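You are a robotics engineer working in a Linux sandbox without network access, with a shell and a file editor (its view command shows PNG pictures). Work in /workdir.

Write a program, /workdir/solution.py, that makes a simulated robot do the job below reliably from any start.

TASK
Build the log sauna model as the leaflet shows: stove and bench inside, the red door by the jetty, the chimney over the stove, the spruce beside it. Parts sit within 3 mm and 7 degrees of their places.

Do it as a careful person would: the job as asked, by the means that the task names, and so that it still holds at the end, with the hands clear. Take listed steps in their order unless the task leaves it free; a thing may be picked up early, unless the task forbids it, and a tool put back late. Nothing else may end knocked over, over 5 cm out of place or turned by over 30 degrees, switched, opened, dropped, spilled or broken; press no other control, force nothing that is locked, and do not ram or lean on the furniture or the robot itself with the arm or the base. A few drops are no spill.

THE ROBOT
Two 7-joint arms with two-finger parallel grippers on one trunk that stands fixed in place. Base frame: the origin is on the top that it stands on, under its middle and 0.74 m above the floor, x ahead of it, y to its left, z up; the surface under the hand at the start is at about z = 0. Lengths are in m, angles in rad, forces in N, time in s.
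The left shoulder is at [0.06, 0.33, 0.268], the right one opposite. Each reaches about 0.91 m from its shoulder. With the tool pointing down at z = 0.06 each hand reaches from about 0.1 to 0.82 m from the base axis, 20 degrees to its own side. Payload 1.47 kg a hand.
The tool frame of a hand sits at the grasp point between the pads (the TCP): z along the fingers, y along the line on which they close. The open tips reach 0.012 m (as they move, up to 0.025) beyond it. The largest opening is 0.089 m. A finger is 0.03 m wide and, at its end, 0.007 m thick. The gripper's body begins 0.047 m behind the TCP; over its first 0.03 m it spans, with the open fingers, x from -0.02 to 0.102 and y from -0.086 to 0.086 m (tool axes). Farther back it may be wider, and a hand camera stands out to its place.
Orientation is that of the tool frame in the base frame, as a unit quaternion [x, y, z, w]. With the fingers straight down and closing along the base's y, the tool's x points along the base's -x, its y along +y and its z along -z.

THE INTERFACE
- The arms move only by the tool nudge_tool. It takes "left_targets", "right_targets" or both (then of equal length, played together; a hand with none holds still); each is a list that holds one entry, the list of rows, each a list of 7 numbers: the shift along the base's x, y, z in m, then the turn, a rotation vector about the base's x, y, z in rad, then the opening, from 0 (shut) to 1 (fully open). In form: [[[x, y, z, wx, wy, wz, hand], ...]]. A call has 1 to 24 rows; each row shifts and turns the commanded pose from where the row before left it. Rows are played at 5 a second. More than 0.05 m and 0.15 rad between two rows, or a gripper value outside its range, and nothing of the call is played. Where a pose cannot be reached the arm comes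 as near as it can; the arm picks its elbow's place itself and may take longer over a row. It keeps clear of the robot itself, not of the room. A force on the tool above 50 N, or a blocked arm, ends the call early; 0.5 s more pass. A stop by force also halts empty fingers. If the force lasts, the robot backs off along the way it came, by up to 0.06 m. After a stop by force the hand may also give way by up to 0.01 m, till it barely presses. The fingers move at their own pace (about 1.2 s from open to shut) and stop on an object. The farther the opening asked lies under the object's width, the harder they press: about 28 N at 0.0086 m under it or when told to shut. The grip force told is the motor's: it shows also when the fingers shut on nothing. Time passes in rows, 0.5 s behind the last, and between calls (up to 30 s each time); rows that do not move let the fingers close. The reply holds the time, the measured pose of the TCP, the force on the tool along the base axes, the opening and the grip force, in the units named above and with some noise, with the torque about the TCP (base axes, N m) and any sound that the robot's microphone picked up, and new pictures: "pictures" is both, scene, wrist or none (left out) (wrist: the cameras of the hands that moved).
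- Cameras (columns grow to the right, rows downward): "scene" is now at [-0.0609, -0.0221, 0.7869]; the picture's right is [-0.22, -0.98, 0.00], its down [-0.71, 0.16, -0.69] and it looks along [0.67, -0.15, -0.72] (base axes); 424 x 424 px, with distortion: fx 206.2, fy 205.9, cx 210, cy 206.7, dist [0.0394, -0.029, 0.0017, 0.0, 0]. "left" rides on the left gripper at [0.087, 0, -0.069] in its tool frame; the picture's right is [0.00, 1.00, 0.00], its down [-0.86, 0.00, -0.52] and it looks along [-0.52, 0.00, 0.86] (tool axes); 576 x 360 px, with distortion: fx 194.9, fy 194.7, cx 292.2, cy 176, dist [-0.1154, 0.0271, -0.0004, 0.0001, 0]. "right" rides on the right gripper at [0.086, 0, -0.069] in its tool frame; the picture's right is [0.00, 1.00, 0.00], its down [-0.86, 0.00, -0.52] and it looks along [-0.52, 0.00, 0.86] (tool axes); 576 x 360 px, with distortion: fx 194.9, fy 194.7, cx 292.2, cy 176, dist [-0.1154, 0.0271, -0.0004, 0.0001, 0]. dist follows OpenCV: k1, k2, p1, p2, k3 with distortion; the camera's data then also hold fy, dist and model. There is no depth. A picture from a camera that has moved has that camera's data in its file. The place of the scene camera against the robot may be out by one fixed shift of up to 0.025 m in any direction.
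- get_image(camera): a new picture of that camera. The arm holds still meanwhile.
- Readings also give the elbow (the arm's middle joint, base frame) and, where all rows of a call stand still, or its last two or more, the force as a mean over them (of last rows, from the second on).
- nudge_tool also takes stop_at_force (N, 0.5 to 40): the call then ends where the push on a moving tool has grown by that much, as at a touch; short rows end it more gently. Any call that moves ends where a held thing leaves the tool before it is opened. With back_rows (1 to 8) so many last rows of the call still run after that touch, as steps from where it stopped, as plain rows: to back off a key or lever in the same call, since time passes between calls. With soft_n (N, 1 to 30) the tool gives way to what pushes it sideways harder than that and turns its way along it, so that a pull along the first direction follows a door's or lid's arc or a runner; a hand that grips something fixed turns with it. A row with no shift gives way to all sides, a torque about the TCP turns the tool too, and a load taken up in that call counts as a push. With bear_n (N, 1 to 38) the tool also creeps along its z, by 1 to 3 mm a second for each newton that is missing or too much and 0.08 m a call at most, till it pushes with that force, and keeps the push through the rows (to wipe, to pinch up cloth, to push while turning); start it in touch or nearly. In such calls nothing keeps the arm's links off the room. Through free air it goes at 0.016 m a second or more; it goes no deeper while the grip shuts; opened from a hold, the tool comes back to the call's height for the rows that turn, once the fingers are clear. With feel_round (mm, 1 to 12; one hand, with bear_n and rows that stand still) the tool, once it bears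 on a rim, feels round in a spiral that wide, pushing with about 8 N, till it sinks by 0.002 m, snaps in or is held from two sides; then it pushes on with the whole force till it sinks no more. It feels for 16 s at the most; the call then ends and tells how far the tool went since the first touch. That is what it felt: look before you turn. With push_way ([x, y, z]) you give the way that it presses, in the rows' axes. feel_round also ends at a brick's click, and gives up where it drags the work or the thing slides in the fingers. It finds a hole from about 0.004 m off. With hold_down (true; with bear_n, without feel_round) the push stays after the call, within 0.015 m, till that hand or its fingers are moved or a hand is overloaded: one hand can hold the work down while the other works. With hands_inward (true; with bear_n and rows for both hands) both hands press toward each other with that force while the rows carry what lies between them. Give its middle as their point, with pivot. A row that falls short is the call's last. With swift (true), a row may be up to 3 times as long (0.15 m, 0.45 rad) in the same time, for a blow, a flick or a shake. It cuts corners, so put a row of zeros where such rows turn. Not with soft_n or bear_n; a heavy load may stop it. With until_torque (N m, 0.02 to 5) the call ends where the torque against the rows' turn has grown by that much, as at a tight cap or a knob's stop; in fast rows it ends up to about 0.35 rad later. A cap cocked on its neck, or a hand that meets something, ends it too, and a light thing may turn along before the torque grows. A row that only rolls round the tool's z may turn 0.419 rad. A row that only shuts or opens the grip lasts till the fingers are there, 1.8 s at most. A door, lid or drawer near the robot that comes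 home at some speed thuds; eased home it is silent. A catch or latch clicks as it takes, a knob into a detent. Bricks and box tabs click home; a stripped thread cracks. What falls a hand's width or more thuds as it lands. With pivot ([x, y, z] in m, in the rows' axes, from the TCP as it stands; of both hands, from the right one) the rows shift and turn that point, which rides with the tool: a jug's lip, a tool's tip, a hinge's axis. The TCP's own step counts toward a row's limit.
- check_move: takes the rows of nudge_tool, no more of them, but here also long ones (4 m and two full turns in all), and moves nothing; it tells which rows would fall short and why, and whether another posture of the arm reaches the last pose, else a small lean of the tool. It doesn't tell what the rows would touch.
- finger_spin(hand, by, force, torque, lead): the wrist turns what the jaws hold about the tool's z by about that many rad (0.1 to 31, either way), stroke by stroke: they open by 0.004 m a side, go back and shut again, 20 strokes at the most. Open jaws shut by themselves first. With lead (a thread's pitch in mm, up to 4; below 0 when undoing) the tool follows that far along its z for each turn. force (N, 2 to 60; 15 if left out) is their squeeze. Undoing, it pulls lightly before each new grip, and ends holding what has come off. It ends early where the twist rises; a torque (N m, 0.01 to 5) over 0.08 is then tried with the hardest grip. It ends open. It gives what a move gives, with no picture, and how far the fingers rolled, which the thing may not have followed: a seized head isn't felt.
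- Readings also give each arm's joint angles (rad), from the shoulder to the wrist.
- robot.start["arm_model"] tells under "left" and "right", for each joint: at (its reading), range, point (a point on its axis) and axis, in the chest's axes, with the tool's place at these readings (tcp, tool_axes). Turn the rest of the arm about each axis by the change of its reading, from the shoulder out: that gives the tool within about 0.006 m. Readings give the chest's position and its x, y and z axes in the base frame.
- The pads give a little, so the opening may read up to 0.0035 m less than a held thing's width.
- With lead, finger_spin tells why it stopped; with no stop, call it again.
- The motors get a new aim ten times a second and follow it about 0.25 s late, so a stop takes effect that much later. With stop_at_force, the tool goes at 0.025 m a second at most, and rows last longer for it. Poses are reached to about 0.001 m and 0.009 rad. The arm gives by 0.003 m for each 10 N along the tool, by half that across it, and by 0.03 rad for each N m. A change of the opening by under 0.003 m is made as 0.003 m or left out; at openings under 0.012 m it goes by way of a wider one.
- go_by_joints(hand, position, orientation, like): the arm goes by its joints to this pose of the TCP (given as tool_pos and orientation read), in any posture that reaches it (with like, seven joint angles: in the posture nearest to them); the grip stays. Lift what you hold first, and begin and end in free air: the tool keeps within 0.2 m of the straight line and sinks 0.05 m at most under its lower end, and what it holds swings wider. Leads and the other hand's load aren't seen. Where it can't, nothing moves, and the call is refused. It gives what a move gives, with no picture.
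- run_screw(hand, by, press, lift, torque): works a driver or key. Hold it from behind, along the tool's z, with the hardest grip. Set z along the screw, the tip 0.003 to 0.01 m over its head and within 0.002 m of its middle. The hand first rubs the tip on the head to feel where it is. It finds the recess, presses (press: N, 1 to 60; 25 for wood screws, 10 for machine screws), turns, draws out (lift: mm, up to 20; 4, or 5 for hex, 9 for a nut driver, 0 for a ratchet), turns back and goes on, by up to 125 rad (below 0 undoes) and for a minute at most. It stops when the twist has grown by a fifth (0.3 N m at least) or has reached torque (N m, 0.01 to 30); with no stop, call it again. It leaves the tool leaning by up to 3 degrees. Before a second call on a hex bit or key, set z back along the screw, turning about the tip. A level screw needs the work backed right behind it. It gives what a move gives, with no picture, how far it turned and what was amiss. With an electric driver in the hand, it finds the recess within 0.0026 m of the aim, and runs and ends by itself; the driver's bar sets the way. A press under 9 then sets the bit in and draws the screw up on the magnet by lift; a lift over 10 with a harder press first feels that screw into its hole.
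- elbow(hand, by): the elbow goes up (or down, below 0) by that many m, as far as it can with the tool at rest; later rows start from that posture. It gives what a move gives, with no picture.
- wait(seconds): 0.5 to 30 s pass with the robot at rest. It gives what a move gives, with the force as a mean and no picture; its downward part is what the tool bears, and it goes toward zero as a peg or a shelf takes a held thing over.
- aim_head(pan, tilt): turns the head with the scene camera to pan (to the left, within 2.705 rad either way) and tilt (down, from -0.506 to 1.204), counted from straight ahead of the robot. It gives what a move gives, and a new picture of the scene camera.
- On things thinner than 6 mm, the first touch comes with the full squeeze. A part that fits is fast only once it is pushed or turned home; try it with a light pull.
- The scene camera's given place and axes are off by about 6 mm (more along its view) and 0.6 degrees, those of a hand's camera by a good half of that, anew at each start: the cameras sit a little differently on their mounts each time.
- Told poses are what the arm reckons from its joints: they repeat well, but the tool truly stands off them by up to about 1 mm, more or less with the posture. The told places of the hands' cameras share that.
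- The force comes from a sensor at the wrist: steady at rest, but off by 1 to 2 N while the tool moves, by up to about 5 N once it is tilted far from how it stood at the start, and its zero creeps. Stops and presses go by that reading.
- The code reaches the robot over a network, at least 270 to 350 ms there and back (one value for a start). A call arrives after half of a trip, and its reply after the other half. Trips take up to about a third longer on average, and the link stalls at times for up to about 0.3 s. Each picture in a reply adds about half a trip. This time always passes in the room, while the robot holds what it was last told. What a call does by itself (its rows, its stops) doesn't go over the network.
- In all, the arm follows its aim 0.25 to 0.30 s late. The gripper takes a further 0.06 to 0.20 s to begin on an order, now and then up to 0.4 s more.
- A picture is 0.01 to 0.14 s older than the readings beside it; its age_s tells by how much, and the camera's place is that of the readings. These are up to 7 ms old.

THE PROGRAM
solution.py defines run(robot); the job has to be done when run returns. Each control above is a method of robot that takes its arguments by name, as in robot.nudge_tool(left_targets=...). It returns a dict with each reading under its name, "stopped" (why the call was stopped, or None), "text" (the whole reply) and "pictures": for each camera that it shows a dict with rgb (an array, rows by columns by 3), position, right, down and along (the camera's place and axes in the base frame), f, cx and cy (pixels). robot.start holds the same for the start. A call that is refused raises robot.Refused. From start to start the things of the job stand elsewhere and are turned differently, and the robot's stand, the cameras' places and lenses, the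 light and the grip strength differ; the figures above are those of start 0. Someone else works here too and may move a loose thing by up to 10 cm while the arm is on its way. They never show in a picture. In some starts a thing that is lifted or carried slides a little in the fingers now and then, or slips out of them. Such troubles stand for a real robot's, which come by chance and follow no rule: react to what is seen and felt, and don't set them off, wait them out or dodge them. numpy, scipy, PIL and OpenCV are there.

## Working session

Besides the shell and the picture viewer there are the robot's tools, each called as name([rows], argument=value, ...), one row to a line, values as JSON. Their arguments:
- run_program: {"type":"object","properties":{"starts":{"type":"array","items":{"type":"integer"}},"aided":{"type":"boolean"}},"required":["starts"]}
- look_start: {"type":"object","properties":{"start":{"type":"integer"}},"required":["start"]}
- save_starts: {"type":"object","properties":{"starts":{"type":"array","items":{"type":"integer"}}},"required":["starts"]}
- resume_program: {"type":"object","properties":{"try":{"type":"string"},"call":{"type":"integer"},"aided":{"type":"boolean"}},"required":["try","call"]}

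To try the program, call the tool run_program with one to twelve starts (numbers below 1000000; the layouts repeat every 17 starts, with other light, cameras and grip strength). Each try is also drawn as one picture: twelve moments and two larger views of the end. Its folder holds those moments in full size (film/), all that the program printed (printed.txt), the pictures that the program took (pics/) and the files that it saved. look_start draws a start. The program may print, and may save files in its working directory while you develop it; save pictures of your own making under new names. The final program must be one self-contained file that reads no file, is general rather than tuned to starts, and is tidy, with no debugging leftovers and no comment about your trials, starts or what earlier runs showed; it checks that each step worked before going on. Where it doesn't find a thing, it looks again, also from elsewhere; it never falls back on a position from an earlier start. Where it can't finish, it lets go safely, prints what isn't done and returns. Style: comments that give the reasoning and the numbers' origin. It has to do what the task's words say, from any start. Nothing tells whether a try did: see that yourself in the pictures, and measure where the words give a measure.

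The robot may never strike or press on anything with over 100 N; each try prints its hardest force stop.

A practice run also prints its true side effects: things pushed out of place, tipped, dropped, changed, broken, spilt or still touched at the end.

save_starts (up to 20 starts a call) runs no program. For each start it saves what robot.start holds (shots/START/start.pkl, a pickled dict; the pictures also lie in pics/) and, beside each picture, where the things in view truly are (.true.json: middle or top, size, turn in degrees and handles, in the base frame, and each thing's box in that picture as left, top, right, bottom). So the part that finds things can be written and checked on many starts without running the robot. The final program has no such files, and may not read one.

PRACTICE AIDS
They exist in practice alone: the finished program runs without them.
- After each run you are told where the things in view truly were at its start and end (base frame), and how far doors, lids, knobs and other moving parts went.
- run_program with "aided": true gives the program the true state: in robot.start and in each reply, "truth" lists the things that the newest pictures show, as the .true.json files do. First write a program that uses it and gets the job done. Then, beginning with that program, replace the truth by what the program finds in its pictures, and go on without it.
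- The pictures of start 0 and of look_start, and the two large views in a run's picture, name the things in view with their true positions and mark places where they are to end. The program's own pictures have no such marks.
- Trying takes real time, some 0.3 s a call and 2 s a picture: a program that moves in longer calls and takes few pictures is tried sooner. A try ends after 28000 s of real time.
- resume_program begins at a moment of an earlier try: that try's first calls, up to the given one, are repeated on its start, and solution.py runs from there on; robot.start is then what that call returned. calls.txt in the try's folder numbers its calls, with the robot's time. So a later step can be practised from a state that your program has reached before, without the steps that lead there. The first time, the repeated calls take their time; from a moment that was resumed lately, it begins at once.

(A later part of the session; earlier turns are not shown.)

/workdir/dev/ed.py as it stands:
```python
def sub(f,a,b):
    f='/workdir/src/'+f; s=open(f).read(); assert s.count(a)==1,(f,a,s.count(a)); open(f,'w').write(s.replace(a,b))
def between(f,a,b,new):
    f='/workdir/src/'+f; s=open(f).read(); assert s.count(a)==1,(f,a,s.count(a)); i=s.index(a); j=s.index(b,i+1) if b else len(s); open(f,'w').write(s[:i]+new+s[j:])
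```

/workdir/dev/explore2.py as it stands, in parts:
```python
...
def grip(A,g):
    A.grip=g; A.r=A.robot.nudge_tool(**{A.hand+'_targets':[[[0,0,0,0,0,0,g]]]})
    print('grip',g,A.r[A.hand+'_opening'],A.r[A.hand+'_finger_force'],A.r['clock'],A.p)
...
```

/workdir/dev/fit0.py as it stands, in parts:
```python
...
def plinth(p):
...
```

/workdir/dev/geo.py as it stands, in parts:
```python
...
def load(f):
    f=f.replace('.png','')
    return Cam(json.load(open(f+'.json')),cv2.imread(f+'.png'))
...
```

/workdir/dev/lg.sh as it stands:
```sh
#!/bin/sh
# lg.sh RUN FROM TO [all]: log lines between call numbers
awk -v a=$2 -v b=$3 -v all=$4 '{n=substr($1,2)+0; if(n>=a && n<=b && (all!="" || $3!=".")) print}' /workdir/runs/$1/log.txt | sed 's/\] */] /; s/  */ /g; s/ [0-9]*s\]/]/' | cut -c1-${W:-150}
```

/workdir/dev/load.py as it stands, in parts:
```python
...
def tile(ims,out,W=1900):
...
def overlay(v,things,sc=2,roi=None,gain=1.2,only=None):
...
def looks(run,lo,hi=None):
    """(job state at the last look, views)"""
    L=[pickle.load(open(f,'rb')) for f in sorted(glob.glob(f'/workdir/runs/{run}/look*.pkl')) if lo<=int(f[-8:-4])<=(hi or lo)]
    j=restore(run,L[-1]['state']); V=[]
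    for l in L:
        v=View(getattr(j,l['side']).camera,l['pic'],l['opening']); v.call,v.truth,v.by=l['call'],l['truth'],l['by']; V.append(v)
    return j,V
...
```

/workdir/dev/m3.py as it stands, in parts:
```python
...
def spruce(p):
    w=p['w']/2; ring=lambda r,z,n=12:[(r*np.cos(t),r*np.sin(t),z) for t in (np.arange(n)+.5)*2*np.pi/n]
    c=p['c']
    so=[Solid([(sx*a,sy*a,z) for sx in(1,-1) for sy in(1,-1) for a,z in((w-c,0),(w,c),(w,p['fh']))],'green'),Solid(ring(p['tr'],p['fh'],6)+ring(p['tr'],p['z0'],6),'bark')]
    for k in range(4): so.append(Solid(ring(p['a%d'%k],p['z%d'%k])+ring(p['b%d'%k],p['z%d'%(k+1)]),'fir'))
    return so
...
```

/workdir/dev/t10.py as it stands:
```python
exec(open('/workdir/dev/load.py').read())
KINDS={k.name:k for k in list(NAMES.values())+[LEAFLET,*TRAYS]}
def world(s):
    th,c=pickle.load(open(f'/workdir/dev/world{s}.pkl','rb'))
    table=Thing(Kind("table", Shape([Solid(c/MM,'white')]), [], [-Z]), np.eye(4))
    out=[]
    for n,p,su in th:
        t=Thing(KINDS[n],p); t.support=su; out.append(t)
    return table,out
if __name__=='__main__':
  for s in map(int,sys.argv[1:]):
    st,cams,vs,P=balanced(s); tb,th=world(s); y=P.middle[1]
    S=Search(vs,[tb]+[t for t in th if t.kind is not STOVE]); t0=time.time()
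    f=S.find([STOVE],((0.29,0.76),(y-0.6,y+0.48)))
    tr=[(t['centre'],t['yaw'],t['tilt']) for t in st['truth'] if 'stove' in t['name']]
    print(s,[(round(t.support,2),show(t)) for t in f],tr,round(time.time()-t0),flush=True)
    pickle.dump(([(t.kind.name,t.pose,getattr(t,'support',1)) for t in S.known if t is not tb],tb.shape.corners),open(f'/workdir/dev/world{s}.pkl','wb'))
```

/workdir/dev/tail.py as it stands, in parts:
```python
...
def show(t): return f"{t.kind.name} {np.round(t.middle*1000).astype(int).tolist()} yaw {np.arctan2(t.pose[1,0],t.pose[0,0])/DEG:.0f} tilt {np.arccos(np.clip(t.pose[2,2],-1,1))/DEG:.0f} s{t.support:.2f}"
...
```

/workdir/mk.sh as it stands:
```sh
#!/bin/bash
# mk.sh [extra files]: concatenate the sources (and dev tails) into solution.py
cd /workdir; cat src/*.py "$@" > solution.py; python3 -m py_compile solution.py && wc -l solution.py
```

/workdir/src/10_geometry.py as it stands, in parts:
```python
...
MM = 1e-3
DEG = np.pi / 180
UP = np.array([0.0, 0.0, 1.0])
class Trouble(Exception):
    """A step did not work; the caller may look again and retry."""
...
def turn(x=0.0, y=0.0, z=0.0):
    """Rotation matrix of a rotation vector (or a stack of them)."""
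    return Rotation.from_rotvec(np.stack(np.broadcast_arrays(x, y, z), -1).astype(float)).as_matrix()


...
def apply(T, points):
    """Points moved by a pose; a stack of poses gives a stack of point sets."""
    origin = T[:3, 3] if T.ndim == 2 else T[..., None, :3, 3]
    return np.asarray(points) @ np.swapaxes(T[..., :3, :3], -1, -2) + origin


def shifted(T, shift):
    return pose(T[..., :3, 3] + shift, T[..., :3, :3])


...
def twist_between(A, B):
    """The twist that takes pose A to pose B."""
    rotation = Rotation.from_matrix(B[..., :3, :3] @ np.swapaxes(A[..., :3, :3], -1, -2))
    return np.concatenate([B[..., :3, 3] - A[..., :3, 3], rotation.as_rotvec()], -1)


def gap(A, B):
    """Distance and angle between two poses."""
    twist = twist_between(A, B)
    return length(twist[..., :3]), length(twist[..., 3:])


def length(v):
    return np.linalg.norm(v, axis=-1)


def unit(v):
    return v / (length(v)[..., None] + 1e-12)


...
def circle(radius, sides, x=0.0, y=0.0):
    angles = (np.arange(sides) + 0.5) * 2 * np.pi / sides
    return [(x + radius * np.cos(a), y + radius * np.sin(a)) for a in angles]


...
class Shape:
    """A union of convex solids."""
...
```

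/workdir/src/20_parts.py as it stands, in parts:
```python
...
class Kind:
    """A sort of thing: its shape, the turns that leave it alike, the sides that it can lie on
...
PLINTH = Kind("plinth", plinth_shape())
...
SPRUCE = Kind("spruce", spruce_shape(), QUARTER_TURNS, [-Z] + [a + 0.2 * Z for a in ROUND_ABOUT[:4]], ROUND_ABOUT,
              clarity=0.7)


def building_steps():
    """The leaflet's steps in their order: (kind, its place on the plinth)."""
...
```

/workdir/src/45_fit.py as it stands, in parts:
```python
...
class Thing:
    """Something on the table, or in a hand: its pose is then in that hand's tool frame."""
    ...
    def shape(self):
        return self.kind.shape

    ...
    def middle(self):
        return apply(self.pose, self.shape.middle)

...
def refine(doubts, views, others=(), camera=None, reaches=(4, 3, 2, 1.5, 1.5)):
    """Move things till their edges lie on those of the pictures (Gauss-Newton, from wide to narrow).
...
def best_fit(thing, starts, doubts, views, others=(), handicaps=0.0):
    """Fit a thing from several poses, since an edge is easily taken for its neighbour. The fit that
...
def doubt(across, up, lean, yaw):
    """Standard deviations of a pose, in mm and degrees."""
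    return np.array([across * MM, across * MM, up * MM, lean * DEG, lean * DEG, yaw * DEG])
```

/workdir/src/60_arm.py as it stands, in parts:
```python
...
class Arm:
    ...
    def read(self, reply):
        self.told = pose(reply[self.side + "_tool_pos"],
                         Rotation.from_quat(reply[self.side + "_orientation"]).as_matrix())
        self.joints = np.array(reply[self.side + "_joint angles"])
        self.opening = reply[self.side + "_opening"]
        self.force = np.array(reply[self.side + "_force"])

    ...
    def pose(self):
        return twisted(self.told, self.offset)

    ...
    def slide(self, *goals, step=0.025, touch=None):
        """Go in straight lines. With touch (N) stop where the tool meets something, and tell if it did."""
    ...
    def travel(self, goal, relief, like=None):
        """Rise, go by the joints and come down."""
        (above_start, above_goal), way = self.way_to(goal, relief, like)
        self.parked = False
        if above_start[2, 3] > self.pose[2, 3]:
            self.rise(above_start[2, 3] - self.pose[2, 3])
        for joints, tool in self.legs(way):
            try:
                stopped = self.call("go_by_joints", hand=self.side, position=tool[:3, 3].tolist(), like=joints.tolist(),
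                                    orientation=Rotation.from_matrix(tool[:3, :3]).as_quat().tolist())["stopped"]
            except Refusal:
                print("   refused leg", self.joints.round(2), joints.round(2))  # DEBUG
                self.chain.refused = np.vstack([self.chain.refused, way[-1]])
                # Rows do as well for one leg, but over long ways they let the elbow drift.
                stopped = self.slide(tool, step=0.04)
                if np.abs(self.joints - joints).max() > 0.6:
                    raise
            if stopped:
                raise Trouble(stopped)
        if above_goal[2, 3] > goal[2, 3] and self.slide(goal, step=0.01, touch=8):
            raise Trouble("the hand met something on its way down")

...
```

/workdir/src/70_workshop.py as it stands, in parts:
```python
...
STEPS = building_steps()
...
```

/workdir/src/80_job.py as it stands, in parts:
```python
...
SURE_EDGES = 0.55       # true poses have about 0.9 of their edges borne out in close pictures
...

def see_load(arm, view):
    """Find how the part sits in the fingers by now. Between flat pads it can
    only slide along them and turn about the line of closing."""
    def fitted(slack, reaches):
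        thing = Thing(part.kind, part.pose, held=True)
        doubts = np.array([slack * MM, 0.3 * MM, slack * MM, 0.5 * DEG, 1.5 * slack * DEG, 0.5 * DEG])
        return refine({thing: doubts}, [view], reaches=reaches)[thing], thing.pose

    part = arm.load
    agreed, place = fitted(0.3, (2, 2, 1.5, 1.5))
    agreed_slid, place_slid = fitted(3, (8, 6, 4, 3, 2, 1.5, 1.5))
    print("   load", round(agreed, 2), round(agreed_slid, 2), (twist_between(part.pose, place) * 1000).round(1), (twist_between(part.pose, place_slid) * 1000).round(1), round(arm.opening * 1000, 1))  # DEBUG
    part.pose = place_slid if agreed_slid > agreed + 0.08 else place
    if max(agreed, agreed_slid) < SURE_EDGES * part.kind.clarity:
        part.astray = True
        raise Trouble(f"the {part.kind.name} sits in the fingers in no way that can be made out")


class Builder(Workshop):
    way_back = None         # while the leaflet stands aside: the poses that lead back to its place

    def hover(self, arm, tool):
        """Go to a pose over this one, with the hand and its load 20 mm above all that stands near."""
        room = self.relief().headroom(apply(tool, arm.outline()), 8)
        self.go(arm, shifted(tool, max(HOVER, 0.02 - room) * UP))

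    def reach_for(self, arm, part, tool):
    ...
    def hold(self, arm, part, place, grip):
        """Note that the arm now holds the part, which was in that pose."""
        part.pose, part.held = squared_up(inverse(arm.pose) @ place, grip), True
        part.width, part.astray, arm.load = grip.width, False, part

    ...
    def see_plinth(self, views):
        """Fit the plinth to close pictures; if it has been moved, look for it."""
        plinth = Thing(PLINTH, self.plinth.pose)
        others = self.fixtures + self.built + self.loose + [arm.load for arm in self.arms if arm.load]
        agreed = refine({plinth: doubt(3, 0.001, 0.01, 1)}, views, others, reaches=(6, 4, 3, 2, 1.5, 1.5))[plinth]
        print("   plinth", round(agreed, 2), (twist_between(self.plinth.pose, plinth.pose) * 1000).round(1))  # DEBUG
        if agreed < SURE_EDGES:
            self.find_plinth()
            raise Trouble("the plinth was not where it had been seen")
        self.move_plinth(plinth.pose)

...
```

```bash
cd /workdir && python3 - <<'E'
exec(open('/workdir/dev/ed.py').read())
sub('60_arm.py','''                self.chain.refused = np.vstack([self.chain.refused, way[-1]])
                # Rows do as well for one leg, but over long ways they let the elbow drift.
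                stopped = self.slide(tool, step=0.04)
                if np.abs(self.joints - joints).max() > 0.6:
                    raise
''','''                # Rows do as well for one short leg, but over long ways they let the elbow drift.
                stopped = self.slide(tool, step=0.04)
                if np.abs(self.joints - joints).max() > 0.6:
                    self.chain.refused = np.vstack([self.chain.refused, way[-1]])
                    raise
''')
between('80_job.py','def see_load(','class Builder(','''def see_foot(spruce, views, others=()):
    """Turn a spruce about its trunk so that its foot matches the pictures; the round crown tells nothing of that."""
    angles, crown = np.arange(-44, 45, 2) * DEG, Thing(SPRUCE_CROWN, spruce.pose, spruce.held)
    feet = [Thing(SPRUCE_FOOT, spruce.pose @ pose(rotation=turn(z=angle)), spruce.held) for angle in angles]
    agreed = np.array([refine({foot: doubt(0.3, 0.3, 0.1, 0.1)}, views, [crown, *others], reaches=(1.5, 1.5))[foot]
                       for foot in feet])
    # A square looks alike each quarter turn, so the peak's middle is found on a circle of four times the angle.
    peak = np.maximum(agreed - 0.8 * agreed.max(), 0) @ np.exp(4j * angles) + 1e-9
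    clear = agreed.max() > max(0.55, np.median(agreed) + 0.2) and abs(peak) > 0.9 * np.maximum(agreed - 0.8 * agreed.max(), 0).sum()
    print("   foot", clear, round(agreed.max(), 2), round(np.median(agreed), 2), round(np.angle(peak) / 4 / DEG, 1))  # DEBUG
    if clear:
        spruce.pose = spruce.pose @ pose(rotation=turn(z=np.angle(peak) / 4))
    return clear


def see_load(arm, view):
    """Find how the part sits in the fingers by now. Between flat pads it can only slide along them,
    which it does the way that is or was downward, and turn about the line of closing."""
    part, doubts = arm.load, np.array([0.7 * MM, 0.3 * MM, 0.7 * MM, 0.5 * DEG, 0.7 * DEG, 0.5 * DEG])
    before, down = part.pose, unit(-arm.pose[2, :3] * [1, 0, 1])
    ways = [down] + [part.down] * bool(down @ part.down < 0.95)
    slides = np.vstack([np.zeros(3)] + [np.outer((-2.5, 2.5, 5, 7.5, 10), way * MM) for way in ways])
    # A fit that differs from the last one has to be clearly better.
    agreed = best_fit(part, shifted(before, slides), doubts, [view], handicaps=0.04 * slides.any(1) + 3 * length(slides))
    if agreed < 0.75 * part.kind.clarity:
        turns = pose(rotation=turn(y=np.array([0, -3, 3, -6, 6, -10, 10, -15, 15]) * DEG))
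        agreed = best_fit(part, turns @ part.pose, doubts * 2, [view], handicaps=0.12 * (turns[:, 0, 2] != 0))
    part.down = down
    print("   load", round(agreed, 2), (twist_between(before, part.pose) * 1000).round(1), round(arm.opening * 1000, 1))  # DEBUG
    if agreed < SURE_EDGES * part.kind.clarity:
        part.astray = True
        raise Trouble(f"the {part.kind.name} sits in the fingers in no way that can be made out")


''')
sub('80_job.py','part.width, part.astray, arm.load = grip.width, False, part','part.width, part.down, part.astray, arm.load = grip.width, unit(-arm.pose[2, :3] * [1, 0, 1]), False, part')
sub('20_parts.py','''              clarity=0.7)
''','''              clarity=0.7)
SPRUCE_FOOT = Kind("foot", Shape(SPRUCE.shape.solids[:1], MM))
SPRUCE_CROWN = Kind("crown", Shape(SPRUCE.shape.solids[1:]))
''')
E
cat > dev/t9.py <<'E'
__name__='x'; exec(open('/workdir/dev/t10.py').read())
import builtins
out=[]; 
def print(*a): out.append(a)
n=0
for run in ('019_start22','019_start29','019_start33'):
    for f in sorted(glob.glob(f'runs/{run}/look*.pkl')):
        l=pickle.load(open(f,'rb'))
        if l['by'] not in ('take','put','hand_over'): continue
        j,(v,)=looks(run,l['call']); arm=getattr(j,l['side'])
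        if not arm.load: continue
        p=arm.load; p.down=unit(-arm.pose[2,:3]*[1,0,1]); before=p.pose; out.clear(); t0=time.time()
        try: see_load(arm,v); r=''
        except Trouble: r='ASTRAY'
        dt=time.time()-t0; n+=1
        a=out[0][1]; tw_=out[0][2]
        mid=apply(arm.pose@p.pose,p.shape.middle); tr=min(v.truth,key=lambda t:length(np.array(t.get('centre',[9,9,9]))-mid))
        err=(mid-tr['centre'])@arm.pose[:3,:3]*1000
        if a<0.8 or length(tw_[:3])>1.2 or length(tw_[3:])>20 or length(err)>2.5:
            builtins.print(run[-2:],l['call'],l['by'],p.kind.name,a,tw_,'err',err.round(1),r,'%.1f'%dt)
builtins.print(n)
E
./mk.sh; export OMP_NUM_THREADS=1; python3 dev/t9.py 2>&1 | sed 's/  */ /g' | cut -c1-150
```

```text
2301 solution.py
22 118 put bench 0.76 [-0. 0.2 0.6 2.8 1.8 -0.8] err [-0.2 1.6 -0.1] 0.0
22 149 take stove 0.72 [-0.6 0.1 0. -0. -4.8 0.7] err [-1.9 1.6 0.7] 0.0
22 154 put stove 0.66 [-0.5 0.1 0.3 2.3 -9.3 0.4] err [-1.9 -0.7 1.4] 0.0
22 223 take short log 0.85 [ 1.1 -0. 3. -0.2 -9.9 -1.2] err [-0.5 -0.4 2.7] 0.0
22 273 put door log 0.77 [ 0. 0. -0.1 -0.1 -0.5 -0.8] err [1.3 0.3 0.2] 0.0
22 291 take long log 0.96 [-0.1 0.1 4.4 0.6 -0.3 2.4] err [1.8 0.6 0.2] 0.0
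22 296 put long log 0.84 [-0.2 0.1 2.6 0.9 24. -0.2] err [1.4 0.8 0.5] 0.0
22 302 put long log 0.79 [ 0. -0. -0.1 0.7 -2.1 -1.6] err [ 1.2 0.8 -2. ] 0.0
22 308 put long log 0.78 [-0. -0. 0.1 0.4 -2.5 1.5] err [ 1.4 1.2 -2.2] 0.0
22 314 put long log 0.79 [-0. -0. 0.2 0.9 -1.8 0.6] err [ 1.6 0.8 -2.3] 0.0
22 320 put long log 0.86 [-0.1 0. 2.4 1. 16.5 -1.4] err [ 1.1 1.4 -0. ] 0.0
22 922 put roof 0.79 [-0.2 0. 0.4 0.8 -1.7 0.7] err [1.6 1.3 1. ] 0.0
29 96 put bench 0.94 [ 0.1 0.1 -0.3 2.7 -0.8 1.3] err [ 2.9 1.4 -0.8] 0.0
29 165 take stove 0.81 [-0.1 0. -0.2 -0.1 1.2 0.3] err [ 1.6 -2.2 1.1] 0.0
29 171 put stove 0.71 [ 0. 0. -0.1 -0.3 -3.5 0.5] err [ 0.7 -1.8 0.7] 0.0
29 210 put stove 0.8 [-0.2 0.1 0.2 -0.6 -0.8 2.1] err [ 1.7 -1.8 -0.4] 0.0
29 229 take door log 0.98 [-0.1 0.1 -0.2 -0.8 1.2 0.7] err [ 2.1 1.6 -0.5] 0.0
29 365 put long log 0.97 [-0.1 0. 0.2 1. -2.2 -0.2] err [ 2.2 -1.6 0.3] 0.0
29 617 take gable 1.0 [-0.9 0. 1. -0.1 7.2 1.1] err [ 1. -1.6 -0.2] 0.0
29 644 take roof 0.94 [ 0.4 0.2 -0.1 -1.9 -3.2 0.9] err [ 2.5 -0.7 0.8] 0.0
29 666 take spruce 0.57 [ -0.8 -0. 0.4 3.8 -11.4 -2.9] err [ 47.8 -312.7 -16.6] 0.1
29 671 put spruce 0.56 [ -0.7 -0. 0. 1.2 -18.6 -13.8] err [50.6 10.6 1.7] 0.1
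29 677 put spruce 0.56 [ -0.6 -0. 0. 0.7 -15.3 -12.8] err [52.1 9.6 1.9] 0.1
29 683 put spruce 0.53 [-0.3 -0. 0.1 0.4 -4.1 -2.4] err [50.1 10.3 1.5] 0.0
29 689 put spruce 0.55 [-0.3 -0. 0.1 1.1 -4.3 -2.4] err [51.8 11.6 2.3] 0.0
29 695 put spruce 0.57 [ 0. -0. -0.1 0.6 1.4 -3.1] err [52.9 9.5 1. ] 0.0
29 704 put spruce 0.54 [ 0. -0. -0.1 0.9 0.6 -2.9] err [51.6 10.1 1.9] 0.0
29 710 put spruce 0.59 [ 0. -0. -0. 1. -0. -3.3] err [51.4 9.2 0.9] 0.0
29 716 put spruce 0.58 [ 0. -0. -0. 1.4 -0.4 -2.9] err [50.8 10.3 1.5] 0.0
29 722 put spruce 0.6 [ 0.1 -0. -0.1 1.5 1.7 -3.1] err [53.2 10.1 1.9] 0.0
29 728 put spruce 0.57 [ 0.3 -0. -0.3 0.1 4.5 -2.7] err [52.9 8.1 1.2] 0.0
29 739 put spruce 0.68 [ 0.4 -0. -0.3 1.4 6.8 -4.2] err [-352. 214.1 14.7] 0.0
29 758 take spruce 0.63 [ -0.4 0.1 -0. -0.5 -17.5 -0.1] err [ 370.8 -180.5 19. ] 0.0
29 763 put spruce 0.54 [ -0.1 0.1 -0.2 -1.8 -10.1 0.2] err [51.6 10.9 0.3] 0.0
29 786 put chimney 1.0 [-0. -0. 0.1 1.5 4. -1.3] err [-54.1 -2.9 -71.4] 0.0
33 84 take bench 0.91 [ -1. 0.2 2.6 -0.7 -14.4 1.6] err [ 0.1 -0.6 -1. ] 0.0
33 88 put bench 0.79 [ -1.2 0.2 0.1 -5.6 -40.7 -6.3] err [ 0.2 -0.9 -1.8] 0.0
33 130 take stove 0.66 [-0. -0. 0.2 -0.1 4.1 -1.1] err [-0.4 -1.3 -0.2] 0.0
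33 143 put stove 0.77 [-0.3 0. -0.2 1. -3.3 0.6] err [-0.8 0.9 -0.7] 0.0
33 227 put long log 0.91 [-0.1 0.1 2.9 1.1 -2.4 0.7] err [-0.7 0.8 -0.1] 0.0
33 233 put long log 0.88 [-0.2 0.1 2.7 0.9 3.1 0.1] err [-1.2 0.4 0.2] 0.0
33 239 put long log 0.87 [-0.2 0. 2.3 0.6 4.9 0.7] err [-1.2 0.7 0. ] 0.0
33 245 put long log 0.88 [-0.2 0.1 2.3 0.6 13.7 0.7] err [-1.1 0.8 0.3] 0.0
33 251 put long log 0.91 [-0.2 0. 2.3 0.6 18.2 0.1] err [-1.1 0.6 -0.5] 0.0
33 261 put long log 0.89 [-0.1 -0.1 2.3 -0.5 19.2 -0.2] err [ 0.9 -0.3 0.4] 0.0
33 267 put long log 0.89 [-0.2 0. 2.3 0.2 18.3 -0.6] err [ 1.7 -0.6 0.4] 0.0
33 273 put long log 0.9 [-0.1 0.1 2.3 -0.1 12.3 -0.7] err [ 1.4 -0.5 0.8] 0.0
33 279 put long log 0.94 [-0.1 0.1 2.2 0. 4.7 -1.3] err [ 1.4 -0.8 0.4] 0.0
33 295 put long log 0.99 [-0.2 0.2 2.4 1.2 18.2 -2.8] err [-1.3 1. 1.2] 0.0
33 480 put door log 0.91 [ 0.1 0.1 2.4 0.2 0.1 -0.7] err [-1.2 0.7 0.1] 0.0
33 486 put door log 0.89 [-0.1 0.1 2.4 0.5 8.6 -0.7] err [-1.6 0.3 0.4] 0.0
33 492 put door log 0.88 [-0.1 0. 2.3 0.7 6. 0.2] err [-0.7 0.8 -0.1] 0.0
33 498 put door log 0.87 [ 0.1 0. 2.2 -0.4 18.4 0.4] err [-1.1 0.9 -0.2] 0.0
33 522 take long log 0.95 [ 0. -0. 2.5 -0.4 14.3 1.6] err [-1.8 0.2 0.5] 0.0
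33 527 put long log 0.84 [ 0.2 -0. 2.1 0.9 24.8 0.1] err [-1.2 -0. -0. ] 0.0
33 533 put long log 0.84 [ 0.1 0.1 2.2 1.3 25.9 -1.2] err [-0.8 0.2 0. ] 0.0
33 539 put long log 0.87 [ 0.1 0.1 2.1 1.5 24.8 -1.1] err [-1.4 0. 0.5] 0.0
33 545 put long log 0.85 [ 0.1 0.1 2. 1.5 11.9 -1. ] err [-0.6 0.5 0.1] 0.0
33 551 put long log 0.87 [-0. 0.1 2.1 0.6 10.3 -1. ] err [-1.4 0.8 0. ] 0.0
33 664 put gable 0.73 [ 0.2 -0.1 0.5 -4.2 9.1 3.8] err [-0.5 -1.9 0.4] 0.0
33 753 put gable 0.73 [ 0.6 0. 0.4 -1.5 18.9 2.4] err [-0.1 -1.6 1.1] 0.0
33 828 take spruce 0.42 [ 1.1 -0. 0.4 2.4 11.5 -2.6] err [ -0.3 -86.3 -57. ] 0.1
33 833 put spruce 0.34 [ -1.6 -0.1 0. 1.2 -10. -3.6] err [ 52.4 -12.3 1.6] ASTRAY 0.1
33 856 take spruce 0.38 [ -0.7 -0.1 0.5 1.2 -15.8 -2.3] err [ -28.4 -158.7 -57.6] ASTRAY 0.1
33 880 take spruce 0.47 [ -1. -0.3 0.2 9.1 -14. -6.6] err [ 37. 153.3 -56.2] 0.1
33 884 put spruce 0.39 [ -0.2 -0.2 -0. 6.7 -10.2 -7.1] err [ 52.2 -12.4 1.4] 0.1
33 890 put spruce 0.41 [ 0.1 -0.2 -0.1 2.7 0.6 -6.7] err [ 55.8 -12.9 1. ] 0.1
33 896 put spruce 0.41 [ 0.1 -0.1 -0.1 1.2 4.5 -6.5] err [ 56.3 -11.8 1.2] 0.1
33 902 put spruce 0.44 [ 0.6 -0.1 -0.3 3.1 10.9 -7.5] err [ 57.3 -13.7 0.8] 0.1
33 908 put spruce 0.46 [ 0.9 -0.1 -0.6 2.3 18. -6.2] err [ 54.5 -14.1 0.4] 0.1
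33 917 put spruce 0.49 [ 0.3 -0.2 -0.3 3.4 17.4 -4. ] err [ 33.4 165.4 -55.3] 0.1
33 940 take spruce 0.45 [ -0.7 -0. 0.4 -2. -15.8 -2.8] err [ 29.2 165. -56.9] 0.1
173
```

```bash
cd /workdir && cat > dev/t9.py <<'E'
__name__='x'; exec(open('/workdir/dev/t10.py').read())
import builtins
out=[]; 
def print(*a): out.append(a)
for run in ('019_start29','019_start33','019_start22'):
    for f in sorted(glob.glob(f'runs/{run}/look*.pkl')):
        l=pickle.load(open(f,'rb'))
        if l['call']<640 or l['by'] not in ('take','put','reach_for','let_go','look_at'): continue
        j,(v,)=looks(run,l['call']); arm=getattr(j,l['side']); out.clear()
        if arm.load:
            if arm.load.kind is not SPRUCE or (l['by']=='put' and l['call']>690 and l['call']<730): continue
            p=arm.load; p.down=unit(-arm.pose[2,:3]*[1,0,1]); t0=time.time()
            try:
                see_load(arm,v); see_foot(p,[v]); see_load(arm,v)
            except Trouble: pass
            builtins.print(run[-2:],l['call'],l['by'],[o[1:5] if 'foot' in o[0] else o[1] for o in out],'axis',p.pose[:3,2].round(1),'%.1f'%(time.time()-t0))
        else:
            ps=[p for p in j.loose if p.kind is SPRUCE and length(p.middle-v.pose[:3,3])<0.22]
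            tr=[t for t in v.truth if 'spruce' in t['name']]
            if not ps or not tr: continue
            p=ps[0]; refine({p:doubt(3,1,0.3,3)},[v],j.things); y0=np.arctan2(p.pose[1,0],p.pose[0,0])/DEG; see_foot(p,[v],[t for t in j.things if t is not p]); y=np.arctan2(p.pose[1,0],p.pose[0,0])/DEG
            builtins.print(run[-2:],l['call'],l['by'],out[0][1:],'tilt',tr[0]['tilt'],'err %.1f -> %.1f'%((y0-tr[0]['yaw']+45)%90-45,(y-tr[0]['yaw']+45)%90-45),'d %.2f'%length(p.middle-v.pose[:3,3]))
E
export OMP_NUM_THREADS=1; python3 dev/t9.py 2>&1 | sed 's/np.float64//g; s/np.True_/T/; s/np.False_/F/; s/  */ /g' | cut -c1-150
```

```text
29 666 take [(0.57), (T, (1.0), (0.41), (6.7)), (0.63)] axis [ 0. 0. -1.] 0.2
29 671 put [(0.56), (T, (0.81), (0.35), (3.8)), (0.57)] axis [ 0. 0. -1.] 0.2
29 677 put [(0.56), (T, (0.77), (0.34), (4.5)), (0.58)] axis [ 0. 0. -1.] 0.2
29 683 put [(0.53), (T, (0.76), (0.33), (4.2)), (0.55)] axis [ 0. 0. -1.] 0.1
29 689 put [(0.55), (T, (0.79), (0.34), (4.4)), (0.57)] axis [ 0. 0. -1.] 0.1
29 739 put [(0.68), (T, (0.98), (0.39), (4.6)), (0.67)] axis [-0. 0. -1.] 0.1
29 758 take [(0.63), (T, (0.99), (0.47), (-0.3)), (0.63)] axis [ 0. -0. -1.] 0.1
29 763 put [(0.54), (T, (0.77), (0.3), (0.6)), (0.55)] axis [ 0. -0. -1.] 0.1
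33 828 take [(0.42), (T, (0.62), (0.3), (1.8)), (0.42)] axis [-0. 0. -1.] 0.2
33 833 put [(0.34)] axis [ 0. 0. -1.] 0.1
33 856 take [(0.38)] axis [ 0. 0. -1.] 0.1
33 880 take [(0.47), (T, (0.85), (0.23), (1.0)), (0.46)] axis [ 0. 0. -1.] 0.2
33 884 put [(0.39), (T, (0.86), (0.21), (1.1)), (0.38)] axis [ 0. 0. -1.] 0.2
33 890 put [(0.41), (T, (0.76), (0.23), (0.9)), (0.41)] axis [ 0. 0. -1.] 0.2
33 896 put [(0.41), (T, (0.8), (0.24), (0.8)), (0.41)] axis [-0. 0. -1.] 0.2
33 902 put [(0.44), (T, (0.84), (0.25), (1.1)), (0.47)] axis [-0. 0. -1.] 0.2
33 908 put [(0.46), (T, (0.8), (0.23), (1.1)), (0.47)] axis [-0. 0. -1.] 0.2
33 917 put [(0.49), (T, (0.75), (0.23), (0.8)), (0.48)] axis [-0. 0. -1.] 0.2
33 940 take [(0.45), (T, (0.72), (0.22), (1.0)), (0.45)] axis [ 0. -0. -1.] 0.2
33 1211 look_at (F, (0.27), (0.18), (-10.5)) tilt 103 err -35.2 -> -35.2 d 0.18
```

```bash
cd /workdir && python3 - <<'E'
exec(open('/workdir/dev/ed.py').read())
between('80_job.py','def see_foot(','def see_load(','''def see_foot(spruce, view):
    """Turn a held spruce about its trunk so that its foot matches the picture; the round crown tells nothing of that."""
    angles, crown = np.arange(-44, 45, 2) * DEG, Thing(SPRUCE_CROWN, spruce.pose, held=True)
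    feet = [Thing(SPRUCE_FOOT, spruce.pose @ pose(rotation=turn(z=angle)), held=True) for angle in angles]
    agreed = np.array([refine({foot: doubt(0.3, 0.3, 0.1, 0.1)}, [view], [crown], reaches=(1.5, 1.5))[foot] for foot in feet])
    # A square looks alike each quarter turn, so the peak's middle is found on a circle of four times the angle.
    weights = np.maximum(agreed - 0.8 * agreed.max(), 0)
    peak = weights @ np.exp(4j * angles)
    print("   foot", round(agreed.max(), 2), round(np.median(agreed), 2), round(abs(peak) / (weights.sum() + 1e-9), 2), round(np.angle(peak) / 4 / DEG, 1))  # DEBUG
    if agreed.max() > max(0.55, np.median(agreed) + 0.2) and abs(peak) > 0.9 * weights.sum():
        spruce.pose = spruce.pose @ pose(rotation=turn(z=np.angle(peak) / 4))


''')
sub('80_job.py','''    part.down = down
''','''    part.down = down
    if part.kind is SPRUCE:
        see_foot(part, view)
        agreed = best_fit(part, [part.pose], doubts, [view])
''')
sub('20_parts.py','clarity=0.7)\nSPRUCE_FOOT','clarity=0.5)\nSPRUCE_FOOT')
between('80_job.py','        agreed = refine({plinth: doubt(3, 0.001','        print("   plinth"','''        starts = shifted(plinth.pose, np.array([(0, 0, 0)] + [(*p, 0) for p in circle(2 * MM, 4)]))
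        agreed = best_fit(plinth, starts, doubt(1.5, 0.001, 0.01, 0.5), views, others, handicaps=[0] + [0.02] * 4)
        if agreed < 0.7:
            pushed = Thing(PLINTH, plinth.pose)
            refine({pushed: doubt(5, 0.001, 0.01, 2)}, views, others, reaches=(10, 8, 6, 4, 3))
            agreed = best_fit(plinth, [plinth.pose, pushed.pose], doubt(1.5, 0.001, 0.01, 0.5), views, others, [0, 0.05])
''')
E
cat > dev/t9.py <<'E'
__name__='x'; exec(open('/workdir/dev/t10.py').read())
import builtins
out=[]; 
def print(*a): out.append(a)
run=sys.argv[1]; E=[]
for f in sorted(glob.glob(f'runs/{run}/look*.pkl')):
    l=pickle.load(open(f,'rb'))
    if l['by'] not in ('put',): continue
    j,(v,)=looks(run,l['call']); arm=getattr(j,l['side']); out.clear()
    tr=[t for t in v.truth if 'plinth' in t['name'] or 'base' in t['name']]
    if not tr or length(arm.pose[:2,3]-j.plinth.middle[:2])>0.14: continue
    j.find_plinth=lambda:0; t0=time.time(); b=j.plinth.middle
    try: j.see_plinth([v])
    except Trouble: pass
    e=(j.plinth.middle-tr[0]['centre'])[:2]*1000; E.append([*e,out[0][1],time.time()-t0])
    if out[0][1]<0.75 or length(out[0][2][:2])>1: builtins.print(run[-2:],l['call'],arm.load.kind.name,out[0][1],out[0][2][[0,1,5]],'err before',((b-tr[0]['centre'])[:2]*1000).round(1),'after',e.round(1))
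E=np.array(E); builtins.print(len(E),E.mean(0).round(2),E.std(0).round(2),E.min(0).round(2),E.max(0).round(2))
E
./mk.sh; export OMP_NUM_THREADS=1; (python3 dev/t9.py 019_start22; python3 dev/t9.py 019_start29) > /tmp/a.txt 2>&1 & python3 dev/t9.py 019_start33 2>&1 | sed 's/  */ /g' | cut -c1-150; wait; sed 's/  */ /g' /tmp/a.txt | cut -c1-150
```

```text
2307 solution.py
33 753 gable 0.97 [-2.1 1.8 3.7] err before [ 0.7 -0.6] after [-1.4 1.1]
33 908 spruce 0.73 [ 0.1 -0.2 0.9] err before [-1.7 4.1] after [-1.7 3.8]
38 [-1.17 1.64 0.93 0.13] [0.26 0.88 0.06 0.07] [-1.78 0.88 0.73 0.08] [-0.68 4.4 1. 0.53]
22 118 bench 0.92 [-0.1 -1.7 -2.1] err before [-0.8 0.4] after [-0.9 -1.3]
22 517 long log 0.96 [1.2 1.6 2.3] err before [-1.5 -1.4] after [-0.3 0.2]
22 744 short log 0.96 [ 0.8 2.1 -2.9] err before [-1.4 -1.6] after [-0.6 0.5]
22 770 short log 0.95 [-0.7 -2.1 -1.3] err before [-0.6 0.5] after [-1.3 -1.6]
22 797 door log 0.96 [1.2 2.1 1.3] err before [-1.3 -1.7] after [-0.1 0.4]
34 [-0.77 -0.46 0.94 0.14] [0.52 0.9 0.04 0.07] [-1.69 -1.77 0.84 0.08] [-0.13 0.53 1. 0.55]
29 508 door log 0.94 [2.1 3.7 5.8] err before [-0.4 -2.3] after [1.8 1.4]
29 [1.52 1.37 0.93 0.13] [0.41 0.74 0.04 0.07] [-0.37 -2.26 0.86 0.1 ] [2.14 1.9 1. 0.5 ]
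```

```bash
cd /workdir && cat > dev/t9.py <<'E'
__name__='x'; exec(open('/workdir/dev/t10.py').read())
ims=[]
for c in (833,884,908):
    j,(v,)=looks('019_start33',c); arm=j.right if j.right.load else j.left
    tr=[t for t in v.truth if 'plinth' in t['name'] or 'base' in t['name']][0]
    others=j.fixtures+j.built+j.loose+[arm.load]
    print(c,tr['yaw'],show(j.plinth),np.arctan2(j.plinth.pose[1,0],j.plinth.pose[0,0])/DEG,((j.plinth.middle-tr['centre'])*1000).round(1))
    for dy in (0,-1,-2,-3,-4):
        p=Thing(PLINTH,shifted(j.plinth.pose,[0,dy*MM,0])); a=best_fit(p,[p.pose],doubt(1.5,.001,.01,.5),[v],others)
        print('   ',dy,round(a,2),((p.middle-tr['centre'])*1000).round(1)[:2],round(np.arctan2(p.pose[1,0],p.pose[0,0])/DEG,2))
ims=[overlay(v,[],2,(100,0,476,300)),overlay(v,[p],2,(100,0,476,300))]
tile(ims,'v/a.png')
E
export OMP_NUM_THREADS=1; python3 dev/t9.py 2>&1 | sed 's/  */ /g' | cut -c1-150
```

```text
833 96.0 plinth [539, -452, 15] yaw 96 tilt 0 96.20076990047659 [-1.2 1.7 0.2]
 0 0.8 [-1.4 1.1] 96.12
 -1 0.8 [-1.4 1. ] 96.11
 -2 0.81 [-1.2 0.7] 96.22
 -3 0.55 [-1.6 -0.4] 95.88
 -4 0.61 [-0.8 -2.7] 96.27
884 96.0 plinth [539, -452, 15] yaw 96 tilt 0 96.20076990047659 [-1.2 1.7 0.2]
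 0 0.81 [-1.1 1.2] 96.15
 -1 0.82 [-1.1 1.1] 96.18
 -2 0.81 [-1. 0.9] 96.24
 -3 0.57 [-1.2 -0.5] 96.0
 -4 0.65 [-0.6 -2.7] 96.24
908 96.0 plinth [538, -450, 15] yaw 96 tilt 0 96.01546190003587 [-1.7 4.1 0.2]
 0 0.73 [-1.7 3.8] 96.07
 -1 0.73 [-1.7 3.7] 96.01
 -2 0.63 [-2.1 3.1] 95.7
 -3 0.8 [-1.3 1. ] 96.12
 -4 0.82 [-1.3 0.9] 96.13
```

```bash
cd /workdir && python3 - <<'E'
exec(open('/workdir/dev/ed.py').read())
sub('80_job.py','for p in circle(2 * MM, 4)]))','for p in circle(3 * MM, 8)]))')
sub('80_job.py','handicaps=[0] + [0.02] * 4)','handicaps=[0] + [0.03] * 8)')
E
./mk.sh; W=125 dev/lg.sh 019_start22 318 420 | grep -v "way \|plinth \|load " | head -50
```

```text
2307 solution.py
[318] short 2.7 [ 0.9 0.2 2.7 16.3 0.3 7. ] [-0.3 -0.5 0.3]
[324] short 2.6 [-0.4 -0.3 2.6 10.3 -6.2 3.8] [-0.3 -0.6 0.4]
[328] let go 0.82 [ 0.3 -0.1 0.3 10.1 -1.3 0.3]
[328] == step 7 long log 0
[328] take right long log [489, -121, 54] yaw 89 tilt 1 s0.82 cost 1.3 final True handover False slant [1, 0] grip [ 0. -0. 1
[330] confirm False long log [489, -121, 54] yaw 89 tilt 1 s0.00 [0. 0. 0. 0. 0. 0.] -0.57
[330] examine long log [489, -121, 54] yaw 89 tilt 1 s0.00
[334] confirm False long log [489, -121, 54] yaw 89 tilt 1 s0.18 [0. 0. 0. 0. 0. 0.] -0.57
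[334] find_near long log [ 489. -121. 54.]
[338] Trying again, since the long log did not show where it had been seen.
[338] == step 7 long log 1
[338] sweep; missing 1 ['long log']
[359] note find_missing long log [489, -121, 51] yaw 89 tilt 0 s0.28
[359] examine long log [489, -121, 51] yaw 89 tilt 0 s0.28
[365] confirm False long log [489, -121, 51] yaw 89 tilt 0 s0.38 [0. 0. 0. 0. 0. 0.] -0.73
[365] note examine long log [490, -119, 51] yaw 89 tilt 0 s0.39
[365] take left long log [490, -119, 51] yaw 89 tilt 0 s0.39 cost 1.3 final True handover False slant [0, 0] grip [ 0. -0. 14
[368] confirm False long log [490, -119, 51] yaw 89 tilt 0 s0.06 [0. 0. 0. 0. 0. 0.] -0.82
[368] examine long log [490, -119, 51] yaw 89 tilt 0 s0.06
[372] confirm False long log [490, -119, 51] yaw 89 tilt 0 s0.24 [0. 0. 0. 0. 0. 0.] -0.82
[372] find_near long log [ 490. -119. 51.]
[376] Trying again, since the long log did not show where it had been seen.
[376] == step 7 long log 2
[376] sweep; missing 1 ['long log']
[400] note find_missing long log [489, -120, 50] yaw 89 tilt 0 s0.23
[400] examine long log [489, -120, 50] yaw 89 tilt 0 s0.23
[406] confirm False long log [489, -120, 50] yaw 89 tilt 0 s0.31 [0. 0. 0. 0. 0. 0.] -0.73
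[406] note examine long log [489, -120, 50] yaw 89 tilt 0 s0.31
[406] take left long log [489, -120, 50] yaw 89 tilt 0 s0.31 cost 1.4 final True handover False slant [0, 0] grip [ 0. -0. 14
[409] confirm False long log [489, -120, 50] yaw 89 tilt 0 s0.12 [0. 0. 0. 0. 0. 0.] -0.77
[409] examine long log [489, -120, 50] yaw 89 tilt 0 s0.12
[414] confirm False long log [489, -120, 50] yaw 89 tilt 0 s0.26 [0. 0. 0. 0. 0. 0.] -0.77
[414] find_near long log [ 489. -120. 50.]
[418] Trying again, since the long log did not show where it had been seen.
[418] == step 7 long log 3
[418] sweep; missing 1 ['long log']
```

```bash
cd /workdir && cat > dev/t9.py <<'E'
__name__='x'; exec(open('/workdir/dev/t10.py').read())
run=sys.argv[1]; D=doubt(1,0.5,1,2)
for f in sorted(glob.glob(f'runs/{run}/look*.pkl')):
    l=pickle.load(open(f,'rb'))
    if l['by']!='let_go': continue
    j,(v,)=looks(run,l['call']); p=j.loose[-1]
    if length(p.middle[:2]-j.plinth.middle[:2])>0.13: continue
    left=[s for s in range(17) if all(b.step!=s for b in j.built)]; s=left[0]
    seats=j.plinth.pose@STEPS[s][1]@p.kind.symmetries; seat=seats[gap(seats,p.pose)[1].argmin()]
    a=best_fit(p,[p.pose,seat],D,[v],j.things); e=twist_between(seat@pose(p.shape.middle),p.pose@pose(p.shape.middle))
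    ph=[]
    for s2 in left[1:5]:
        t=Thing(STEPS[s2][0],j.plinth.pose@STEPS[s2][1]); ph.append(round(float(best_fit(t,[t.pose],D,[v],j.things)),2))
    hi=Thing(p.kind,shifted(seat,4*MM*UP)); ah=best_fit(hi,[hi.pose],D,[v],[t for t in j.things if t is not p])
    print(run[-2:],l['call'],s,p.kind.name,'%.2f'%a,(e[:3]*1000).round(1),(e[3:]/DEG).round(1),'ph',ph,'hi %.2f %.1f'%(ah,(hi.pose-seat)[2,3]*1000))
E
export OMP_NUM_THREADS=1; (python3 dev/t9.py 019_start29) > /tmp/a.txt 2>&1 & python3 dev/t9.py 019_start33 2>&1 | sed 's/  */ /g' | cut -c1-150; wait; sed 's/  */ /g' /tmp/a.txt | cut -c1-150
```

```text
33 96 0 bench 0.74 [ 0. -0.6 0.2] [ 0.6 0. -0. ] ph [0.28, 0.31, 0.23, 0.42] hi 0.73 4.0
33 151 1 stove 0.95 [ 0.1 0.3 -0.1] [-0.2 0. -0.2] ph [0.25, 0.23, 0.45, 0.46] hi 0.95 3.7
33 211 2 door log 0.87 [ 0.2 -0.4 -0.2] [ 0. -0. 0.5] ph [0.16, 0.39, 0.51, 0.38] hi 0.75 4.0
33 327 3 long log 0.86 [-0. -0.3 0.1] [ 0.1 -0. 0.1] ph [0.39, 0.36, 0.37, 0.31] hi 0.78 4.1
33 352 4 short log 0.90 [0.5 0. 0.2] [-0.1 -0.2 0.4] ph [0.23, 0.25, 0.34, 0.1] hi 0.74 3.6
33 376 5 short log 0.88 [ 0.4 -0.4 -0.1] [-0. -0.1 -0. ] ph [0.4, 0.35, 0.5, 0.4] hi 0.73 4.1
33 399 6 door log 0.90 [ 0.5 -0.1 0.5] [-0.1 -0.2 0.4] ph [0.38, 0.36, 0.54, 0.34] hi 0.77 3.9
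33 422 7 long log 0.89 [-0.3 -0.8 -0.1] [ 0.1 -0.1 0.2] ph [0.37, 0.59, 0.3, 0.4] hi 0.84 3.9
33 445 8 short log 0.91 [0.7 0.1 0.2] [-0. -0.1 0.2] ph [0.34, 0.3, 0.28, 0.3] hi 0.73 4.1
33 467 9 short log 0.91 [0.4 0.2 0.1] [ 0.1 -0.3 0.4] ph [0.24, 0.42, 0.34, 0.39] hi 0.72 4.1
33 506 10 door log 0.83 [-1.1 -0.6 0.1] [-0. -0.2 0.2] ph [0.44, 0.38, 0.41, 0.13] hi 0.79 4.0
33 559 11 long log 0.86 [ 0.3 -1.3 0.2] [-0.1 0. -0.1] ph [0.44, 0.31, 0.08, 0.27] hi 0.81 4.1
33 672 12 gable 0.87 [ 0.9 -0.6 -0.1] [ 0.1 -0.2 -0.1] ph [0.31, 0.22, 0.23, 0.08] hi 0.64 3.9
33 761 13 gable 0.89 [0.1 0.1 0.2] [ 0.1 -0.7 0.2] ph [0.19, 0.15, 0.18] hi 0.63 3.9
33 810 14 roof 0.80 [-0.3 0.8 -0.5] [0.2 0. 0.3] ph [0.0, 0.33] hi 0.72 0.7
29 104 0 bench 0.92 [-0.2 -0.6 0.1] [ 0.5 -0.2 -0.3] ph [0.34, 0.31, 0.3, 0.34] hi 0.87 3.7
29 218 1 stove 0.92 [-0.3 -0.1 -0.1] [ 0.4 -0.3 -0.1] ph [0.19, 0.13, 0.18, 0.45] hi 0.62 3.8
29 242 2 door log 0.97 [ 0.6 -0.3 -0.2] [ 0.2 -0.2 -0. ] ph [0.22, 0.43, 0.48, 0.45] hi 0.84 3.6
29 266 3 long log 0.96 [-0.2 -0.5 -0.1] [ 0.1 -0.1 -0.2] ph [0.47, 0.48, 0.43, 0.46] hi 0.85 3.6
29 289 4 short log 0.97 [ 0.1 0.6 -0.2] [-0.1 -0.5 -0.2] ph [0.39, 0.53, 0.55, 0.41] hi 0.91 3.4
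29 326 5 short log 0.95 [-1.2 0.9 0.2] [-0. -0.1 -0.1] ph [0.5, 0.6, 0.23, 0.42] hi 0.87 3.9
29 350 6 door log 0.96 [ 0.3 0.4 -0.1] [-0.1 0.2 0.3] ph [0.48, 0.42, 0.67, 0.37] hi 0.82 3.7
29 373 7 long log 0.97 [-0.2 0. 0. ] [ 0. -0.3 0.1] ph [0.5, 0.63, 0.51, 0.54] hi 0.86 3.5
29 397 8 short log 0.95 [0.5 0.2 0. ] [-0.1 0.2 -0. ] ph [0.55, 0.34, 0.67, 0.39] hi 0.82 3.9
29 490 9 short log 0.93 [ 0.5 -0.4 1.4] [ 0.4 -0.1 -0. ] ph [0.47, 0.63, 0.43, 0.59] hi 0.87 4.0
29 516 10 door log 0.94 [ 0.3 -0.1 -0.4] [-0. -0.1 -0.1] ph [0.4, 0.43, 0.3, 0.26] hi 0.81 3.5
29 538 11 long log 0.97 [ 0.6 0.3 -0.2] [ 0.1 -0.2 -0.2] ph [0.49, 0.29, 0.17, 0.08] hi 0.88 3.6
29 560 12 gable 0.97 [ 0.6 -0.1 -0. ] [-0.2 -0.2 -0.2] ph [0.21, 0.34, 0.16, 0.17] hi 0.85 3.9
29 629 13 gable 0.96 [ 0.3 -0.6 -0.1] [-0.2 -0.1 0.3] ph [0.36, 0.28, 0.36] hi 0.78 3.8
29 656 14 roof 0.91 [-0.1 -0.4 -0.1] [ 0.2 -0. 0.3] ph [0.0, 0.37] hi 0.89 0.7
29 771 15 spruce 0.66 [-0.5 -0.4 0.1] [-0.2 0.1 -0.1] ph [0.0] hi 0.47 3.9
29 794 16 chimney 0.95 [-0.2 0.3 0.1] [-0.2 -0.1 -0. ] ph [] hi 0.72 3.9
```

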